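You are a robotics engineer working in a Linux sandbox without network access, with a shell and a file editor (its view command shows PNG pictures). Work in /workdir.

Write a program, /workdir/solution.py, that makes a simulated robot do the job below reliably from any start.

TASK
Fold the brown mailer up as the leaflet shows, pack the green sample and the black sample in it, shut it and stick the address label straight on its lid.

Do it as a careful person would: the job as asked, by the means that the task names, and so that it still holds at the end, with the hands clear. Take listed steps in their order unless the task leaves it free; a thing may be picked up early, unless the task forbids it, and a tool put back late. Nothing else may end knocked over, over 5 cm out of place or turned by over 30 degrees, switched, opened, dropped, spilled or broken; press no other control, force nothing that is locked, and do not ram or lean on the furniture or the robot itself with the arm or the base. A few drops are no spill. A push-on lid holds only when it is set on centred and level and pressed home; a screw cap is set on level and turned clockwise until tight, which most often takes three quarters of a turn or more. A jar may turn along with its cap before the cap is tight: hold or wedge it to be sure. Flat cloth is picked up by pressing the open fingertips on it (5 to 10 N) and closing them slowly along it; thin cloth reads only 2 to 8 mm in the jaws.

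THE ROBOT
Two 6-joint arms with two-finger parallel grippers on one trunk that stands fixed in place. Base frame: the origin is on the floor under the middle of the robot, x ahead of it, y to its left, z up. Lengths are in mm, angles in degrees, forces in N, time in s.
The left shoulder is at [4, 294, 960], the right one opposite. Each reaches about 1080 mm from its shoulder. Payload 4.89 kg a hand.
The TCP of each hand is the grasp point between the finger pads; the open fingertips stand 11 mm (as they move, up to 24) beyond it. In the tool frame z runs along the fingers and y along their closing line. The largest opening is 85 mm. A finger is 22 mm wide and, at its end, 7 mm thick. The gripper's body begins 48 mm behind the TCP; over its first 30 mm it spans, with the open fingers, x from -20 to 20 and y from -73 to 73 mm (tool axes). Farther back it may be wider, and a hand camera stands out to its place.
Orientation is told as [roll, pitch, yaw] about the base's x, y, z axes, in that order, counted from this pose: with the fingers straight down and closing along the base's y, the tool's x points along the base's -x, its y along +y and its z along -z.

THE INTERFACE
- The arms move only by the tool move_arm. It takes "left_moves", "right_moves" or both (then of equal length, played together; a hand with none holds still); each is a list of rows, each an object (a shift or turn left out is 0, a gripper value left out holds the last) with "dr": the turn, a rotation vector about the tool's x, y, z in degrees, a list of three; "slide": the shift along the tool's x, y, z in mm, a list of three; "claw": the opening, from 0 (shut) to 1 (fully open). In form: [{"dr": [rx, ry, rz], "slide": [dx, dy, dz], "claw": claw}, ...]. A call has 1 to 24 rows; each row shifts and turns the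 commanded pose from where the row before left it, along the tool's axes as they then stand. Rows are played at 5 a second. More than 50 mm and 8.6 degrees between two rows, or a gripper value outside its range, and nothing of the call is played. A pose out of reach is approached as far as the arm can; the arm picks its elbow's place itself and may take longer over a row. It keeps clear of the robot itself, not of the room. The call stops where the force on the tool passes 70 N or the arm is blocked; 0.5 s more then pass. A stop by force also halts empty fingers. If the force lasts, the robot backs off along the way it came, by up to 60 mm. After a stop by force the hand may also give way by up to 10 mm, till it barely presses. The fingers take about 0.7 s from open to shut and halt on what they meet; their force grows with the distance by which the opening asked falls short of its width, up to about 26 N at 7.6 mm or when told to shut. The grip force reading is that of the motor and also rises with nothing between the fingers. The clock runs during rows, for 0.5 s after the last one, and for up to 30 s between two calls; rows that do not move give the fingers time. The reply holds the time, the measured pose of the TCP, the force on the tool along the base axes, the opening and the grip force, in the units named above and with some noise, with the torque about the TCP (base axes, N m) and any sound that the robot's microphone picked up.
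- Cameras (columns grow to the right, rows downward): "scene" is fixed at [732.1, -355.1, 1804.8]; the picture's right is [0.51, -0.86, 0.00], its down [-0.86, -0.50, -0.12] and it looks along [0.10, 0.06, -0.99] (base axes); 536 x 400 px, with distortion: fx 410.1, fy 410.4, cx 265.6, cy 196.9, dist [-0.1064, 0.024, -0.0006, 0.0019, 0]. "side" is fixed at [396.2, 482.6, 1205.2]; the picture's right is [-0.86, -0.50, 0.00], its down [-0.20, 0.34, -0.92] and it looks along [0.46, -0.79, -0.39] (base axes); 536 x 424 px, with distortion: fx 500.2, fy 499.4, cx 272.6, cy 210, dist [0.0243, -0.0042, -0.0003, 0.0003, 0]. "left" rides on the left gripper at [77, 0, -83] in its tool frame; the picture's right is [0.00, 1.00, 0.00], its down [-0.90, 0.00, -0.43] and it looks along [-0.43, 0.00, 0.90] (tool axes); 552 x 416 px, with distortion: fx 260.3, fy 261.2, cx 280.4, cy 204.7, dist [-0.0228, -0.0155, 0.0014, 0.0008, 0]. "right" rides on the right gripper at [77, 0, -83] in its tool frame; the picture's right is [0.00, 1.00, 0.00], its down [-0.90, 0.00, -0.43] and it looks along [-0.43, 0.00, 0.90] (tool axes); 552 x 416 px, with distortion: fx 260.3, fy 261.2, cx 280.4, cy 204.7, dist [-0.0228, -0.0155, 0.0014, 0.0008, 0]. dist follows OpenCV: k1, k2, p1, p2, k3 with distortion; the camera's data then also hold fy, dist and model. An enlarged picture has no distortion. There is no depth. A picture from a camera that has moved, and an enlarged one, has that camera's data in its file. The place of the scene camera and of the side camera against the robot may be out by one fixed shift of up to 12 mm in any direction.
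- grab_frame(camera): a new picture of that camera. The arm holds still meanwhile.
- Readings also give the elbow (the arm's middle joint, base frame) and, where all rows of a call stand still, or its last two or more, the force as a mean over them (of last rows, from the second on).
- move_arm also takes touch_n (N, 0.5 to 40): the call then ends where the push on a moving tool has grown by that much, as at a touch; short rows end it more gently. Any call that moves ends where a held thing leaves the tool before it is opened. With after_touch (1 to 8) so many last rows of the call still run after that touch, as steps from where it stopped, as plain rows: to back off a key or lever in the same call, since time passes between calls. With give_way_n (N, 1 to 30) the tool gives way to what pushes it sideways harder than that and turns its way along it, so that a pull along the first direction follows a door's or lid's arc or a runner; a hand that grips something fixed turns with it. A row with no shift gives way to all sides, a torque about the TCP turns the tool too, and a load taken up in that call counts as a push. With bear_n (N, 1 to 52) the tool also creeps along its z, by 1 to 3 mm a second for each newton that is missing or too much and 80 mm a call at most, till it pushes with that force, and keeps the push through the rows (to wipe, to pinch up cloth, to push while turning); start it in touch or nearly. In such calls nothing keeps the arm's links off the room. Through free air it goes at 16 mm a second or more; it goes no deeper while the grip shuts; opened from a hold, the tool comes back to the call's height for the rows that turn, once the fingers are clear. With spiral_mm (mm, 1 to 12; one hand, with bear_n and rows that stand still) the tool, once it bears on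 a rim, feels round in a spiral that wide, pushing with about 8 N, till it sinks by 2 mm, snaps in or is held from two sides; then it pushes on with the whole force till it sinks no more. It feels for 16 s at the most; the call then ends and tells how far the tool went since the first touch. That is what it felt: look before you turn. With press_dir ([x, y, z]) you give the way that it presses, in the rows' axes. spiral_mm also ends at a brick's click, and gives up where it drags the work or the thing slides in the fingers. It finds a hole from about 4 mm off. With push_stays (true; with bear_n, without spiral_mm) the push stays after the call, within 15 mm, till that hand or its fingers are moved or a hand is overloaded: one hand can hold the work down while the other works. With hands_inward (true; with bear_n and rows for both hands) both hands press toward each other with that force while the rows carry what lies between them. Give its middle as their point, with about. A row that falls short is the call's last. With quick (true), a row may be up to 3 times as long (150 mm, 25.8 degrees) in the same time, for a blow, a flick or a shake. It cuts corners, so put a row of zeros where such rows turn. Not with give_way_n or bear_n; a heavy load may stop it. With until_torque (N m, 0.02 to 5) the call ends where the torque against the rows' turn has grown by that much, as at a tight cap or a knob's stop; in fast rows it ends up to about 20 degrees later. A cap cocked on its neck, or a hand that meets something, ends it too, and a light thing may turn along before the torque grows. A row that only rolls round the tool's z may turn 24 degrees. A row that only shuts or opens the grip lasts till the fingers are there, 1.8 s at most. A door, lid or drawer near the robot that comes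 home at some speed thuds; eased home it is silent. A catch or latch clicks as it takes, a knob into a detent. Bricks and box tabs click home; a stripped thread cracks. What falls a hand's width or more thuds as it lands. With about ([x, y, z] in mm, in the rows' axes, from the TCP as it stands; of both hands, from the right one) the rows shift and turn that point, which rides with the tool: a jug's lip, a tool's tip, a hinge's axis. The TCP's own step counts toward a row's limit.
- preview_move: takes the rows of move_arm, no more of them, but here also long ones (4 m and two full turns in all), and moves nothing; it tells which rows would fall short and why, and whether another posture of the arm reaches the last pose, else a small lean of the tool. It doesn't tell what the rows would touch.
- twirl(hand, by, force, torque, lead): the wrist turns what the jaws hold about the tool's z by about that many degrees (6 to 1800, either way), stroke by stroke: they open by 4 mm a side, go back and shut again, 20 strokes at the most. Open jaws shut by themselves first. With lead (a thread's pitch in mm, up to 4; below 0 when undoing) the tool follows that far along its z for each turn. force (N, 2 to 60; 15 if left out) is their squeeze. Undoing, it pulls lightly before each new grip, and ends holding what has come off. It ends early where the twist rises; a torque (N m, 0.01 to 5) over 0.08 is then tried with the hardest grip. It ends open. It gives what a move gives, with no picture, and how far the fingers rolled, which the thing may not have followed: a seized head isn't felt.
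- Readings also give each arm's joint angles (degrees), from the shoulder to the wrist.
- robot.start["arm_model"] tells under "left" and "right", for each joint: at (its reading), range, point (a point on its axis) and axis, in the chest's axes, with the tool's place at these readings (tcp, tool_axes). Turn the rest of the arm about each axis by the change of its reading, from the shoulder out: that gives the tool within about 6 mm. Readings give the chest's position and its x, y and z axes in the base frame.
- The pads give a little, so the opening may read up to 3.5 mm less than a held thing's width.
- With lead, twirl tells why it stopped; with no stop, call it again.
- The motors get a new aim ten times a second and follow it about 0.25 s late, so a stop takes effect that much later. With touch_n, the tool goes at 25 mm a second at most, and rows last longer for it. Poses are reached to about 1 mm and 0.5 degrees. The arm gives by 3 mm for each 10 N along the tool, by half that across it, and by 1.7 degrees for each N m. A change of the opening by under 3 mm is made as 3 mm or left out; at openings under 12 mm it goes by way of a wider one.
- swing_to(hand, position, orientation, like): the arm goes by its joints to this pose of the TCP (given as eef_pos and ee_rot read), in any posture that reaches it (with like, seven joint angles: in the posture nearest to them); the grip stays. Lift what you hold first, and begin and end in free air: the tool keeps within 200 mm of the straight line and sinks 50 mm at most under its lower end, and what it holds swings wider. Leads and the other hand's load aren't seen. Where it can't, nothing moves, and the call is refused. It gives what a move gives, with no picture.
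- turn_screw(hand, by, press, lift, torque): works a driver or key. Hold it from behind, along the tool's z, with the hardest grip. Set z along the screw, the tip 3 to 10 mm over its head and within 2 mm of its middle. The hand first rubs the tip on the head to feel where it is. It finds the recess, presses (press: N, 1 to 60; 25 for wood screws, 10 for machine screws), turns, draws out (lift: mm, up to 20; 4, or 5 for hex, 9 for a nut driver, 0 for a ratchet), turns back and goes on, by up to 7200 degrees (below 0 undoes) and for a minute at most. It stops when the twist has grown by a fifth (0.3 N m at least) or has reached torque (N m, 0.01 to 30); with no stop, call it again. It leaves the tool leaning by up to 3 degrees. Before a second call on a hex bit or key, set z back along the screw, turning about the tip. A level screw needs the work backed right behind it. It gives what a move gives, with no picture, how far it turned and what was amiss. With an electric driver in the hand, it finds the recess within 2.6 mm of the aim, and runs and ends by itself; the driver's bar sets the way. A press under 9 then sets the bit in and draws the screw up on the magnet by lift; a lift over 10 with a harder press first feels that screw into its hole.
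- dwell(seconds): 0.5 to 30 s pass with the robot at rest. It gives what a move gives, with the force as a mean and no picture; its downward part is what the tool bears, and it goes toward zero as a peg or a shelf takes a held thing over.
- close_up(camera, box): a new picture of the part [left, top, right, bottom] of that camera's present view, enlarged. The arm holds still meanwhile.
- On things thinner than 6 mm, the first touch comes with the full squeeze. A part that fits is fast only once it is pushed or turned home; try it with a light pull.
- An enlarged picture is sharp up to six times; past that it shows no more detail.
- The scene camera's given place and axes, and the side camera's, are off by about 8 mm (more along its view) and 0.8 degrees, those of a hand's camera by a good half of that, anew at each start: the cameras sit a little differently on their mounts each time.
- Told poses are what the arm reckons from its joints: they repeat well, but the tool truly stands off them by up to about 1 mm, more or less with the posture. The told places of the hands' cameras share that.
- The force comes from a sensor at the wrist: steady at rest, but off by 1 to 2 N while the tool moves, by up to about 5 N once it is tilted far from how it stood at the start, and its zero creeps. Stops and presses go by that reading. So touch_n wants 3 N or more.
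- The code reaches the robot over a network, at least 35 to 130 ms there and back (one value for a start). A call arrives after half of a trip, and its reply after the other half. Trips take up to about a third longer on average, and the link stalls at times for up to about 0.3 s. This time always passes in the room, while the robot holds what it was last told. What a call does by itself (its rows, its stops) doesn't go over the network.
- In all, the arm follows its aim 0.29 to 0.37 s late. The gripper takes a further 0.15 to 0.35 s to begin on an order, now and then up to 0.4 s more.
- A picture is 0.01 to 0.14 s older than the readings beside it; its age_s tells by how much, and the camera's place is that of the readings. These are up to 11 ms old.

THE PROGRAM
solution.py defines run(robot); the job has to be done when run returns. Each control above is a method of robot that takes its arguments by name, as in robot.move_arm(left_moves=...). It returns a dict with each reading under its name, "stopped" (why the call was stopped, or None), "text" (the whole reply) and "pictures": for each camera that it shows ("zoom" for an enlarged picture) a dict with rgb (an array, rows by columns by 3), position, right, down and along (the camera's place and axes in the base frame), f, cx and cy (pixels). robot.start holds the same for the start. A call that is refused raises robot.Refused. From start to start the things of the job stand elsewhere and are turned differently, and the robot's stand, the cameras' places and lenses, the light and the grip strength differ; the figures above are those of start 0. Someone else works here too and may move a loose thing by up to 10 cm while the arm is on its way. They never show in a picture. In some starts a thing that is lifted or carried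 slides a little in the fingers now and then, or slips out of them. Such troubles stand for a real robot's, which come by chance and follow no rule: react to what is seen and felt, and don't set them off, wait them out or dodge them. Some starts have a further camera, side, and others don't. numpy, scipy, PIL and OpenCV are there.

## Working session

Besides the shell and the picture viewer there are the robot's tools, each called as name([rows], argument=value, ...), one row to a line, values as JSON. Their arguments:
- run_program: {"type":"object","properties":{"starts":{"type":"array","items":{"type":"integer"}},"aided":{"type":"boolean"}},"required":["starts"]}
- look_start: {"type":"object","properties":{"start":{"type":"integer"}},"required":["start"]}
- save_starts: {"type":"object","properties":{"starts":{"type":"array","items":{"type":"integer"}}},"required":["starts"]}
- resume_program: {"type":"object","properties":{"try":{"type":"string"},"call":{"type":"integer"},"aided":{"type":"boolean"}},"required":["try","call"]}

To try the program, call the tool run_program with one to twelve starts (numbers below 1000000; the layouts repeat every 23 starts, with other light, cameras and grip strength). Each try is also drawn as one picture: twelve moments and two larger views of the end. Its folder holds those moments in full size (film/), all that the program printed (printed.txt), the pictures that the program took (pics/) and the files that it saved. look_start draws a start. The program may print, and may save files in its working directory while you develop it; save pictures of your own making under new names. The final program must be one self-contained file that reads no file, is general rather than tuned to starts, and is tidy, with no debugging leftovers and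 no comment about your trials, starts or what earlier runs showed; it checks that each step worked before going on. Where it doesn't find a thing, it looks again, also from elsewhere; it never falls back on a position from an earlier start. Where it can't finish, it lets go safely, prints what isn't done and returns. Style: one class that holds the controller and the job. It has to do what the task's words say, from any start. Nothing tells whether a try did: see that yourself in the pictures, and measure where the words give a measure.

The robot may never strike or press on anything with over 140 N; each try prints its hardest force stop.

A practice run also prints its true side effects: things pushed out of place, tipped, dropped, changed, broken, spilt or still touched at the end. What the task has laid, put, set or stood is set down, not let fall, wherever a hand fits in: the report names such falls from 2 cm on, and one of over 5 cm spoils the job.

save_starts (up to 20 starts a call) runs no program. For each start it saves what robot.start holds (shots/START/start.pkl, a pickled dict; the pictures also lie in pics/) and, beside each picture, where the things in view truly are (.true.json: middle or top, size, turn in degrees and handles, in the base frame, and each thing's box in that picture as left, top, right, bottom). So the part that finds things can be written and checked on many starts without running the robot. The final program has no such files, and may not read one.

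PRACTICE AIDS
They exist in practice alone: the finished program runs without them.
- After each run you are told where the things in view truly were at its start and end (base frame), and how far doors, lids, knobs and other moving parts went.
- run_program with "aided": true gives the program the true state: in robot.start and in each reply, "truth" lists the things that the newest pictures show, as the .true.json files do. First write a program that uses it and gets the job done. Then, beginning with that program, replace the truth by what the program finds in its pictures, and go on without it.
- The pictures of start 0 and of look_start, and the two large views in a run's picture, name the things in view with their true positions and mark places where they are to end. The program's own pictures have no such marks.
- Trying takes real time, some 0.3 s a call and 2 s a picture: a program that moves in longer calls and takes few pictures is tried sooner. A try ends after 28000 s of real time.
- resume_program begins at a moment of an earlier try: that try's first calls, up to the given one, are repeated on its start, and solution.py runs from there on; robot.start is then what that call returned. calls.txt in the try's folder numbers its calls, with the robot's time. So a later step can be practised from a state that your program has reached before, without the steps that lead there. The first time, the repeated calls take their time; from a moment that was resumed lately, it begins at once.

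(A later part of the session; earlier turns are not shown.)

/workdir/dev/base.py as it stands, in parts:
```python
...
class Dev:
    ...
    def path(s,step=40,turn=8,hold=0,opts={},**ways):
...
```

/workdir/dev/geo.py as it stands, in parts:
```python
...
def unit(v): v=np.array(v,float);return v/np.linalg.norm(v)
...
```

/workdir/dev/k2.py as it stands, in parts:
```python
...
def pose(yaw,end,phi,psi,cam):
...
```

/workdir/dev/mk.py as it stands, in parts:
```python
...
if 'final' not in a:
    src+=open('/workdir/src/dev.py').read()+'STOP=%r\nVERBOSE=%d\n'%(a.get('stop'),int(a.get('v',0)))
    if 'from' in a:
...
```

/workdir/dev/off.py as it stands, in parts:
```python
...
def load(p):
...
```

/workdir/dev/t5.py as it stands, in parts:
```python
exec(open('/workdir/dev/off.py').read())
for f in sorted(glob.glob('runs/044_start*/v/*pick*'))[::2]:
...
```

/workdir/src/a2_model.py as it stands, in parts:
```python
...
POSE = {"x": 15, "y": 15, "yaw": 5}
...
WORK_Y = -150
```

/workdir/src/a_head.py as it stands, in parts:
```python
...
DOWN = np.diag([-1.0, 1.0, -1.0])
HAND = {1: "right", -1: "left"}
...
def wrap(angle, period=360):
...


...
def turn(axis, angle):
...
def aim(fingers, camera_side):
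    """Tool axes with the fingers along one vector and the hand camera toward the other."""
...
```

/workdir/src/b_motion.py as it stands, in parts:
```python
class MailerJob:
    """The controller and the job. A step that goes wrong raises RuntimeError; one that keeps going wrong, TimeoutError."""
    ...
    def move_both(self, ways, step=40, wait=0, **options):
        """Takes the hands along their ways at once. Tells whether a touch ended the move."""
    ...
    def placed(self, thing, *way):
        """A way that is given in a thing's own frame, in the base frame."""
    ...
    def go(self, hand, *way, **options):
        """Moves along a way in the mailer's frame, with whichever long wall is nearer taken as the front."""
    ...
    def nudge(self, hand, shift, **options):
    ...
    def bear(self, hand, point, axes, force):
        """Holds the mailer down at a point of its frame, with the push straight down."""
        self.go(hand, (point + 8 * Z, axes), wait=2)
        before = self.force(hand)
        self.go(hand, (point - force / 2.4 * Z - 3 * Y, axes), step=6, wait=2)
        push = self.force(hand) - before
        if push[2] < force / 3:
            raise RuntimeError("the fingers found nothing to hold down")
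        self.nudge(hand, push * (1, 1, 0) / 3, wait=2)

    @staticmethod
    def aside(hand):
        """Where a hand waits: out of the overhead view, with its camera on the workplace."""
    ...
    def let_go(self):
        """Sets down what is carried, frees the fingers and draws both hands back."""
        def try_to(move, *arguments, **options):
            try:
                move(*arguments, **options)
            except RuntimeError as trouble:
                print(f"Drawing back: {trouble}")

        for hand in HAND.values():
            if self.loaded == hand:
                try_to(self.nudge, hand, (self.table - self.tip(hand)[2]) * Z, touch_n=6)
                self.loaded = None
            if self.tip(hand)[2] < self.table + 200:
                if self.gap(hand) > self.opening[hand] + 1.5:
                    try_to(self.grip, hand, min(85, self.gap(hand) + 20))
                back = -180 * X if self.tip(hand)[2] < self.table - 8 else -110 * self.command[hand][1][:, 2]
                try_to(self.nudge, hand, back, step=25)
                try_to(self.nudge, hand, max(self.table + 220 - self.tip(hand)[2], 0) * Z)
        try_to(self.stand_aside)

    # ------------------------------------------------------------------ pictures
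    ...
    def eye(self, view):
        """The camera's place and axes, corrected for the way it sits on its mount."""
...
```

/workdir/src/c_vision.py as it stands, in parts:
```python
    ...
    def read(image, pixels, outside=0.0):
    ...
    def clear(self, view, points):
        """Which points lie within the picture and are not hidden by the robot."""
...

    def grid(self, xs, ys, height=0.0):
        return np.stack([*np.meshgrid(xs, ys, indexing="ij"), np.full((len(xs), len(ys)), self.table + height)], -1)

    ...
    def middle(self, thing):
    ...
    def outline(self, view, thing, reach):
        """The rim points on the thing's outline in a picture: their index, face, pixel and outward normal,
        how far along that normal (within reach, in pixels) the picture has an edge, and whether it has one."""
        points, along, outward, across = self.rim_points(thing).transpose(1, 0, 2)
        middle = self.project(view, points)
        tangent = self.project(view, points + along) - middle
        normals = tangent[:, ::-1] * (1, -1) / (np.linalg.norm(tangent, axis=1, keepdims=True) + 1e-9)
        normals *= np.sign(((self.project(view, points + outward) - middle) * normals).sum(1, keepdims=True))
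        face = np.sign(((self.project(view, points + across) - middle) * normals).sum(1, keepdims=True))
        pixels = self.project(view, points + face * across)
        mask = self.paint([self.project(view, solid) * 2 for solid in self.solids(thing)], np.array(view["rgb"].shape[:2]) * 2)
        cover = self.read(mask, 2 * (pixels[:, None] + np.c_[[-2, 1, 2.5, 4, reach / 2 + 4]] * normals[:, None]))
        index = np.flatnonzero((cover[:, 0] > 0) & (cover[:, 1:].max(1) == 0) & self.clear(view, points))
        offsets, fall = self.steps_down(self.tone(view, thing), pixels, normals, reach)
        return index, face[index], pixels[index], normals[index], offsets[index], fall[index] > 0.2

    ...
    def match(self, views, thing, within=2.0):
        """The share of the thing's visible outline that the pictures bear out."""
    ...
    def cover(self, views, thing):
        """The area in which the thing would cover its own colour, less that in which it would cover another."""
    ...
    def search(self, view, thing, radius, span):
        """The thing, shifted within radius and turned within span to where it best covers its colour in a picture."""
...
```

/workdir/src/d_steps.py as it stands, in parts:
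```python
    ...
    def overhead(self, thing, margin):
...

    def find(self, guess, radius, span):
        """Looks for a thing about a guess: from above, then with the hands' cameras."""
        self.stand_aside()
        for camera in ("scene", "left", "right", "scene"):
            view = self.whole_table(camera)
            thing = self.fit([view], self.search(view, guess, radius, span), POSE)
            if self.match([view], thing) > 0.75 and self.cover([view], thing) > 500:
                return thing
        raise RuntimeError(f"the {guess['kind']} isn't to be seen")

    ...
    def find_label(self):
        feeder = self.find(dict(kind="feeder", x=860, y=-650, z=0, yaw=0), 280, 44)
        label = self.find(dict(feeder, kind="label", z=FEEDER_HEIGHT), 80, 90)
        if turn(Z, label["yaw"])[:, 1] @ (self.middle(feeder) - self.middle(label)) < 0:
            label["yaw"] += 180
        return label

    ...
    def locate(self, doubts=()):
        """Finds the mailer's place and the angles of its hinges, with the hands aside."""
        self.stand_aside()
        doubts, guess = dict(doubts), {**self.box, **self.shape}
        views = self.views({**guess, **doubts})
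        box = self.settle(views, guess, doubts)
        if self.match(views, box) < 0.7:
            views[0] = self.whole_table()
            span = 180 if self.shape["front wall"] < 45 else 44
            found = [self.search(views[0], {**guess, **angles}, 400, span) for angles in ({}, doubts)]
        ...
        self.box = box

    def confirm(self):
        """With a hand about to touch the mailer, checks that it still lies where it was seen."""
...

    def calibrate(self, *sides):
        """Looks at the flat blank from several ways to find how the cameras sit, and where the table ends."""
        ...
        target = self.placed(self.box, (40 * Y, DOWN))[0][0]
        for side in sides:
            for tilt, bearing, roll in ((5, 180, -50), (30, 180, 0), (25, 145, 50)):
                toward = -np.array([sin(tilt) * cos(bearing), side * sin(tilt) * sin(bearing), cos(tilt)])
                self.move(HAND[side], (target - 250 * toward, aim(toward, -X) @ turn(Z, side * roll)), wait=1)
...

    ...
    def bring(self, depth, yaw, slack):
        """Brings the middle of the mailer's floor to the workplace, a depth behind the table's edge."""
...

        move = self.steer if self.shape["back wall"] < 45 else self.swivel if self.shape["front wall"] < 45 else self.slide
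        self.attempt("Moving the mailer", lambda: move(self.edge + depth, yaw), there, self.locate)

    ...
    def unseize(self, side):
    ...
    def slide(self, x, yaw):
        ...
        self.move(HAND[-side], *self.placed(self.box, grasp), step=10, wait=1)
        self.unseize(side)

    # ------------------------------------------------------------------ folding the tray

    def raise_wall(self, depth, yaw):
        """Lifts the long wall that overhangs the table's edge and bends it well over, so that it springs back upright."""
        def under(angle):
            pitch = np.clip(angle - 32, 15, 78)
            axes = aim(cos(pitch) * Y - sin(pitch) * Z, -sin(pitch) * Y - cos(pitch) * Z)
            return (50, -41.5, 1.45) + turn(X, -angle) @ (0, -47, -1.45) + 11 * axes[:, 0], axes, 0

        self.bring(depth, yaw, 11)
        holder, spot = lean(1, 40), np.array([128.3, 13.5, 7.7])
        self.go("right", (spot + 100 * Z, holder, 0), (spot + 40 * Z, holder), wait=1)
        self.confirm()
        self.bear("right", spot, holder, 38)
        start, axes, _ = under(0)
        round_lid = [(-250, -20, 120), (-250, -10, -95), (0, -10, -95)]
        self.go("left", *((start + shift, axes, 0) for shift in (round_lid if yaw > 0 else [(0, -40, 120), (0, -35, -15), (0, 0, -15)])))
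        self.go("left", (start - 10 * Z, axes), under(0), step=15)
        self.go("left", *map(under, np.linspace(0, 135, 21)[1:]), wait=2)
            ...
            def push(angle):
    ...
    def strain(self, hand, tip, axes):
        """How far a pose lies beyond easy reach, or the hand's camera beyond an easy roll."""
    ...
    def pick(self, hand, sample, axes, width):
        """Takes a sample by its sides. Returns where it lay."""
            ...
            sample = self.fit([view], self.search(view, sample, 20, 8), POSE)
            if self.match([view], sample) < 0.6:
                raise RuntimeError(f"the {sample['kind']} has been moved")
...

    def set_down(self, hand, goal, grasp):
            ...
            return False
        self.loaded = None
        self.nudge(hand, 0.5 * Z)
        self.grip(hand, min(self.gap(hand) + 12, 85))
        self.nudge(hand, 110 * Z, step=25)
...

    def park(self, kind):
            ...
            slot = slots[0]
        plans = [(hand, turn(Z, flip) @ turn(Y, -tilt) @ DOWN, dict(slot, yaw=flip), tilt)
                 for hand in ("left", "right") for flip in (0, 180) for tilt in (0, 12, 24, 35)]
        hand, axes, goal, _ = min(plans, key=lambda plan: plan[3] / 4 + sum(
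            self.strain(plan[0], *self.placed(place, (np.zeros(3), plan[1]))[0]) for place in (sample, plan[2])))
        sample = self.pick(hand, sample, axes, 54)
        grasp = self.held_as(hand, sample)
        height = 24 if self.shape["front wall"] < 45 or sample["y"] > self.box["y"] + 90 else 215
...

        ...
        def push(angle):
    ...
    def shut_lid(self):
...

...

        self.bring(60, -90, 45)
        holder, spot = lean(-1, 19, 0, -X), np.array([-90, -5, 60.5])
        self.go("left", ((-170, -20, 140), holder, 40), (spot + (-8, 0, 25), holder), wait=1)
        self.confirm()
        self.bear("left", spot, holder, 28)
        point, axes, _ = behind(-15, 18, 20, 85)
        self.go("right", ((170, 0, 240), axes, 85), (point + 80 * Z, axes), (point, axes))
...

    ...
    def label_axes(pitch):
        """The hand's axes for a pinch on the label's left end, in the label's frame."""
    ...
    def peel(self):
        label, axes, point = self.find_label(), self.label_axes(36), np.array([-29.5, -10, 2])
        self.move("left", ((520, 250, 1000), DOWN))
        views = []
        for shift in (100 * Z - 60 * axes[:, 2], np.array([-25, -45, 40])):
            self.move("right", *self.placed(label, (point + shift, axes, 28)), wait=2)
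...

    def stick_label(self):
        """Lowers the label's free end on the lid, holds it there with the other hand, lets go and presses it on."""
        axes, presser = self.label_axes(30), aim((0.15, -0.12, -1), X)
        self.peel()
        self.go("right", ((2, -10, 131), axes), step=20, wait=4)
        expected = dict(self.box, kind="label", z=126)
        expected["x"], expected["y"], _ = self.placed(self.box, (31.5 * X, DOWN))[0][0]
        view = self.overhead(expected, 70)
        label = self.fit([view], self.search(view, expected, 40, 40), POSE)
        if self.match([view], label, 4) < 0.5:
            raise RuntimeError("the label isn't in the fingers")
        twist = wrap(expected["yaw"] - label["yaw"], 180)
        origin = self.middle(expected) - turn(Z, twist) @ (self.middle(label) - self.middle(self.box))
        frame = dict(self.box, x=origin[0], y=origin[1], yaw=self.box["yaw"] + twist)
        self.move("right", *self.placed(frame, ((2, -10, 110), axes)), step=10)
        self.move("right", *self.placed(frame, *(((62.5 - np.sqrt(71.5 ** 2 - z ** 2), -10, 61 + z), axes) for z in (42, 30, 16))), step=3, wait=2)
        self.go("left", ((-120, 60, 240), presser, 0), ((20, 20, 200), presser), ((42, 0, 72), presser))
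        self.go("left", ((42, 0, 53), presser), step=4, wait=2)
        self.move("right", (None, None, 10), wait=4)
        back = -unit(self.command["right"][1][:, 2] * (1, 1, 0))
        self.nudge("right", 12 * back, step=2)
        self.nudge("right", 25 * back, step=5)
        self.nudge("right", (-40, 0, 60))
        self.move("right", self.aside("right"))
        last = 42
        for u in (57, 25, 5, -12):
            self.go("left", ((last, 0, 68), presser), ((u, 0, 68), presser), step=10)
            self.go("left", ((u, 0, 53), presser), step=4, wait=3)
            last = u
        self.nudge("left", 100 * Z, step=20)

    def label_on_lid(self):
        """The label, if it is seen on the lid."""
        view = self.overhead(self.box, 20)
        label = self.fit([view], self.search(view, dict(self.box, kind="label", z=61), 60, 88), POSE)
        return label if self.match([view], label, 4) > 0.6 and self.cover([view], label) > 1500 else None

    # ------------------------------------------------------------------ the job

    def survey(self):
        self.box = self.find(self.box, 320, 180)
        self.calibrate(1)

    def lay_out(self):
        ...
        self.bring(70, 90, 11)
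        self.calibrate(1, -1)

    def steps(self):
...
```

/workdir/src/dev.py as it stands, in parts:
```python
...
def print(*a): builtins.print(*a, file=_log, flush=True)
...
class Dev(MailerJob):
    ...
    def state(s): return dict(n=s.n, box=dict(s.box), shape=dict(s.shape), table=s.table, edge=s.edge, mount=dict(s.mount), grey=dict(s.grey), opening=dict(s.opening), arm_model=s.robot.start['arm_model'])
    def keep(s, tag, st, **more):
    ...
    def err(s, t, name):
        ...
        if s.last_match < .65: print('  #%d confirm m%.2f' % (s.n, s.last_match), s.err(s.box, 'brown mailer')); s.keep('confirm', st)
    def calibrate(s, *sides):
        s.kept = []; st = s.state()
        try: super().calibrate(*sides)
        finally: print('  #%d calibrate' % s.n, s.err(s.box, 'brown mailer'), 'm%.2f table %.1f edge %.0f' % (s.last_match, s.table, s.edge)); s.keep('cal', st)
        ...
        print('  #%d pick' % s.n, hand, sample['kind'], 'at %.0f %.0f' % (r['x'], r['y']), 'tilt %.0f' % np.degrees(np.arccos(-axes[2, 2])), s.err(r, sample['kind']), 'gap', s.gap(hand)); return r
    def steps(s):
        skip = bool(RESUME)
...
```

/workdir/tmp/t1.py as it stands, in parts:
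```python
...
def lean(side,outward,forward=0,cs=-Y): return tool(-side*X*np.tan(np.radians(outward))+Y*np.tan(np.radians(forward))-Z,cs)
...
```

View /workdir/tmp/a.png

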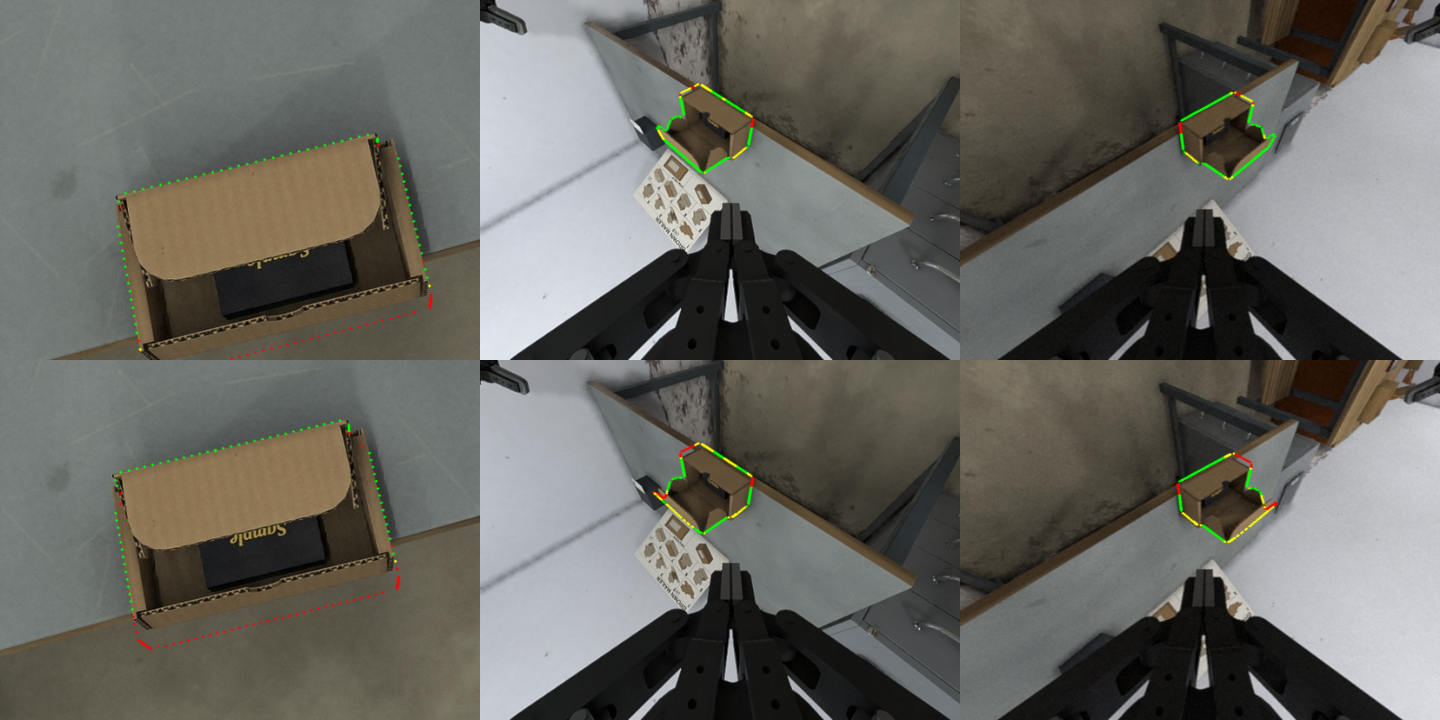

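```bash
cd /workdir && python3 - <<'E'
def sub(f,*pairs):
    s=open(f).read()
    for a,b in pairs:
        assert s.count(a)==1,(s.count(a),a)
        s=s.replace(a,b)
    open(f,'w').write(s)
sub('src/b_motion.py',
('        self.nudge(hand, push * (1, 1, 0) / 3, wait=2)\n','        self.nudge(hand, np.r_[push[:2] / 3, min(push[2] - force, 0) / 2.4], step=6, wait=2)\n'),
('        self.loaded = None\n        self.table,','        self.loaded = None\n        self.peeled = False\n        self.table,'))
sub('src/c_vision.py',
('''        index = np.flatnonzero((cover[:, 0] > 0) & (cover[:, 1:].max(1) == 0) & self.clear(view, points))
''','''        free = self.clear(view, points) & ~self.before_table_front(view, points)
        index = np.flatnonzero((cover[:, 0] > 0) & (cover[:, 1:].max(1) == 0) & free)
'''),
('''    def grid(self, xs''','''    def before_table_front(self, view, points):
        """Which points are seen against the table's front face, which is as brown as the card."""
        place = self.eye(view)[0]
        heights = place[2] + (points[:, 2] - place[2]) * (self.edge - place[0]) / (points[:, 0] - place[0]) - self.table
        return (0 < place[0] < self.edge) & (heights > -45) & (heights < 4)

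    def grid(self, xs'''))
sub('src/d_steps.py',
('''    def find(self, guess, radius, span):''','''    def find(self, guess, radius, span, least=0.75):'''),
('''self.match([view], thing) > 0.75 and''','''self.match([view], thing) > least and'''),
('''z=0, yaw=0), 280, 44)''','''z=0, yaw=0), 280, 44, 0.5)'''),
('''        doubts, guess = dict(doubts), {**self.box, **self.shape}
''','''        doubts, guess = dict(doubts), {**self.box, **self.shape, "lid": self.box["lid"], "tuck flap": self.box["tuck flap"]}
'''),
('''    def calibrate(self, *sides):''','''    def calibrate(self):'''),
('''        for side in sides:
            for tilt, bearing, roll in ((5, 180, -50), (30, 180, 0), (25, 145, 50)):
''','''        near, far = ((5, 180, -50), (30, 180, 0), (25, 145, 50)), ((45, 130, -50), (50, 145, 0), (45, 115, 50))
        for side in HAND:
            for tilt, bearing, roll in far if self.strain(HAND[side], target, DOWN) else near:
'''),
('self.calibrate(1)\n','self.calibrate()\n'),('self.calibrate(1, -1)\n','self.calibrate()\n'),
('''        move = self.steer if self.shape["back wall"] < 45 else self.swivel if self.shape["front wall"] < 45 else self.slide
''','''        moves = (("back wall", self.steer), ("front wall", self.swivel), ("left inner wall", self.slide))
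        move = next((move for hinge, move in moves if self.shape[hinge] < 45), self.carry)
'''),
('''        self.unseize(side)

    # ------------------------------------------------------------------ folding the tray
''','''        self.unseize(side)

    def carry(self, x, yaw):
        """Slides the finished tray between the shut fingers of both hands."""
        def ends(box, *points):
            return {HAND[side]: self.placed(box, *(((side * u, 0, z), lean(side, 50), 0) for u, z in points)) for side in HAND}

        self.move_both(ends(self.box, (165, 120)), wait=1)
        self.confirm()
        self.move_both(ends(self.box, (105, 30)), step=25)
        self.move_both(ends(self.box, (87, 30)), step=4, wait=2)
        poses = np.linspace((self.box["x"], self.box["y"], wrap(self.box["yaw"])), (x, WORK_Y, yaw), 18)
        stages = [ends(dict(self.box, x=pose[0], y=pose[1], yaw=pose[2]), (87, 30)) for pose in poses]
        self.box = dict(self.box, x=x, y=WORK_Y, yaw=yaw)
        self.move_both({hand: [stage[hand][0] for stage in stages] for hand in HAND.values()}, wait=1)
        self.move_both(ends(self.box, (100, 30)), step=4)
        self.move_both(ends(self.box, (165, 120)))

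    # ------------------------------------------------------------------ folding the tray
'''),
('''            if self.match([view], sample) < 0.6:''','''            if self.match([view], sample, 3.5) < 0.6:'''),
('''        plans = [(hand, turn(Z, flip) @ turn(Y, -tilt) @ DOWN, dict(slot, yaw=flip), tilt)
                 for hand in ("left", "right") for flip in (0, 180) for tilt in (0, 12, 24, 35)]
        hand, axes, goal, _ = min(plans, key=lambda plan: plan[3] / 4 + sum(
            self.strain(plan[0], *self.placed(place, (np.zeros(3), plan[1]))[0]) for place in (sample, plan[2])))
        sample = self.pick(hand, sample, axes, 54)
''','''        plans = [(hand, turn(Z, flip) @ turn(Y, -tilt) @ DOWN, dict(slot, yaw=-flip), tilt, 80 if flip % 180 else 54)
                 for hand in ("left", "right") for flip in (0, 90, 180, 270) for tilt in (0, 12, 24, 35)]
        hand, axes, goal, _, width = min(plans, key=lambda plan: plan[3] / 4 + plan[4] / 2 + sum(
            self.strain(plan[0], *self.placed(place, (np.zeros(3), plan[1]))[0]) for place in (sample, plan[2])))
        sample = self.pick(hand, sample, axes, width)
'''),
('''        self.bring(60, -90, 45)
        holder, spot = lean(-1, 19, 0, -X), np.array([-90, -5, 60.5])
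        self.go("left", ((-170, -20, 140), holder, 40), (spot + (-8, 0, 25), holder), wait=1)
        self.confirm()
        self.bear("left", spot, holder, 28)
''','''        self.bring(60, -90, 25)
        holder, spot = lean(-1, 19, 0, -X), np.array([-90, 2, 60.5])
        self.go("left", ((-170, -20, 140), holder, 56), (spot + (-8, 0, 25), holder), wait=1)
        self.confirm()
        self.bear("left", spot, holder, 36)
'''))
s=open('src/d_steps.py').read()
a=s.index('    def stick_label(self):');b=s.index('    def label_on_lid')
s=s[:a]+'''    def stick_label(self):
        """Lowers the label's free end on the lid, holds it there with the other hand, lets go and presses it on."""
        def press(u, z):
            return (u + 10.4, 0, z + 4), aim((0.33, -0.08, -1), X), 0

        axes = self.label_axes(30)
        if not self.peeled:
            self.bring(60, -90, 25)
            self.peel()
            self.peeled = True
        self.go("right", ((2, -10, 131), axes), step=20, wait=4)
        self.move("left", self.aside("left"), wait=1)
        self.confirm()
        expected = dict(self.box, kind="label", z=113, pitch=36)
        expected["x"], expected["y"], _ = self.placed(self.box, (26 * X, DOWN))[0][0]
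        view = self.overhead(expected, 70)
        label = self.fit([view], self.search(view, expected, 30, 32), {**POSE, "pitch": 3})
        if self.match([view], label, 4) < 0.5:
            self.peeled = False
            raise RuntimeError("the label isn't in the fingers")
        twist = wrap(expected["yaw"] - label["yaw"], 180)
        origin = self.middle(expected) - turn(Z, twist) @ (self.middle(label) - self.middle(self.box))
        frame = dict(self.box, x=origin[0], y=origin[1], yaw=self.box["yaw"] + twist)
        self.move("right", *self.placed(frame, ((2, -10, 110), axes)), step=10)
        self.move("right", *self.placed(frame, *(((62.5 - np.sqrt(71.5 ** 2 - z ** 2), -10, 61 + z), axes) for z in (42, 30, 16))), step=3, wait=2)
        self.go("left", ((-120, 60, 240), press(0, 0)[1], 0), ((0, 25, 180), press(0, 0)[1]), press(31, 70))
        self.go("left", press(31, 51), step=4, wait=2)
        self.move("right", (None, None, 10), wait=4)
        self.peeled = False
        back = -unit(self.command["right"][1][:, 2] * (1, 1, 0))
        self.nudge("right", 12 * back, step=2)
        self.nudge("right", 25 * back, step=5)
        self.nudge("right", (-40, 0, 60))
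        self.move("right", self.aside("right"))
        for last, u in zip((31, 54, 42, 16, 0), (54, 42, 16, 0, -15)):
            self.go("left", press(last, 66), press(u, 66), step=10)
            self.go("left", press(u, 51), step=4, wait=3)
        self.nudge("left", 100 * Z, step=20)

'''+s[b:]
open('src/d_steps.py','w').write(s)
s=open('src/dev.py').read()
s=s.replace("def calibrate(s, *sides):","def calibrate(s):").replace("super().calibrate(*sides)","super().calibrate()")
s=s.replace("    def steps(s):","""    def find(s, guess, *a):
        s.kept = []; st = s.state()
        try: return super().find(guess, *a)
        except RuntimeError: print('  #%d find FAILED %s m%.2f' % (s.n, guess['kind'], s.last_match)); s.keep('find', st, guess=guess); raise
    def fit(s, views, thing, *a, **k):
        r = super().fit(views, thing, *a, **k)
        if thing['kind'] == 'label' and 'pitch' in thing:
            print('  #%d hanging label' % s.n, s.err(r, 'address label'), 'twist %.1f pitch %.0f m%.2f' % (wrap(r['yaw'] - s.box['yaw'], 180), r['pitch'], MailerJob.match(s, views, r))); s.keep('label', s.state(), label=r)
        return r
    def label_on_lid(s):
        r = super().label_on_lid()
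        if r: print('  #%d LABEL at u,v' % s.n, (turn(Z, -s.box['yaw']) @ (s.middle(r) - s.middle(s.box)))[:2], 'skew %.1f' % wrap(r['yaw'] - s.box['yaw'], 180))
        return r
    def steps(s):""")
open('src/dev.py','w').write(s)
E
cat > tmp/t2.py <<'E'
import sys; sys.path.insert(0,'dev')
from off import *
from multiprocessing import Pool
def one(f):
    j,d,vs=load(f);j.stand_aside=lambda:0
    j.views=lambda *a:list(vs[:3]);j.whole_table=lambda *a:vs[min(3,len(vs)-1)] if len(vs)>3 else vs[0];j.overhead=lambda *a:vs[-1] if len(vs)>3 else vs[0]
    try: j.locate(d['doubts'])
    except RuntimeError as e: return f,str(e)
    t=d['truth']['brown mailer'];o=d['after']['box']
    e=lambda b:np.array([b['x']-t['centre'][0],b['y']-t['centre'][1],wrap(b['yaw']-t['yaw'],180)])
    return f,e(o),e(j.box),j.match(vs[:3],j.box)
fs=sorted(glob.glob('runs/051_*/v/*locate.pkl'))
R=Pool(8).map(one,fs)
for r in R:
    if len(r)<4 or abs(r[1]).max()>2.5 or abs(r[2]).max()>2.5 or r[3]<.75: print(*r)
print(np.sqrt(np.mean([r[1]**2 for r in R],0))*10,np.sqrt(np.mean([r[2]**2 for r in R],0))*10,len(R))
E
nproc; OMP_NUM_THREADS=1 python3 tmp/t2.py
```

```text
2
runs/051_start46/v/0429_locate.pkl [-7.5  0.2  0.3] [0.1 0.  0.2] 0.9824561403508771
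runs/051_start46/v/0439_locate.pkl [-12.3  -0.2  -0.1] [ 0.1 -0.6 -0.2] 1.0
runs/051_start55/v/0083_locate.pkl [-1.1  2.9 -0.4] [-1.1  2.9 -0.4] 0.9290882778581766
[14.5  6.1  3. ] [6.3 6.1 3.1] 131
```

```bash
cd /workdir && cat > dev/sub.py <<'E'
def sub(f,*pairs):
    f='/workdir/src/'+f;s=open(f).read()
    for a,b in pairs:
        assert s.count(a)==1,(s.count(a),a)
        s=s.replace(a,b)
    open(f,'w').write(s)
E
cat > dev/S.sh <<'E'
#!/bin/bash
# S.sh [run prefix] : only the notable lines of a run's logs
cd /workdir; n=${1:-$(ls runs | tail -1 | cut -c1-3)}
for d in runs/$n*; do echo "## $d $(tail -1 $d/calls.txt)"; grep -v "^==\|left the tool\|heard: click\| locate d\| pick left\| pick right\| calibrate " $d/log.txt | cut -c1-140 | head -${2:-14}; awk '/^==/{if(n>k)print "   retried:",s,n; s=$0; n=0; k=(/lay the|front wall|right ears|right inner/)?2:1}/ locate d/{n++}' $d/log.txt; done; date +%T
E
chmod +x dev/S.sh; python3 - <<'E'
import sys; sys.path.insert(0,'/workdir/dev')
from sub import sub
sub('d_steps.py',('''        self.go("right", ((2, -10, 131), axes), step=20, wait=4)
        self.move("left", self.aside("left"), wait=1)
''','''        self.move("left", ((520, 250, 1000), DOWN))
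        self.go("right", ((2, -10, 131), axes), step=20, wait=4)
'''),('''np.array([-29.5, -10, 2])
        self.move("left", ((520, 250, 1000), DOWN))
''','''np.array([-29.5, -10, 2])
'''))
sub('b_motion.py',('''        try_to(self.stand_aside)
''','''        for hand in ("right", "left", "right"):
            try_to(self.move, hand, self.aside(hand))
'''))
E
python3 dev/mk.py
```

```text
(no output)
```

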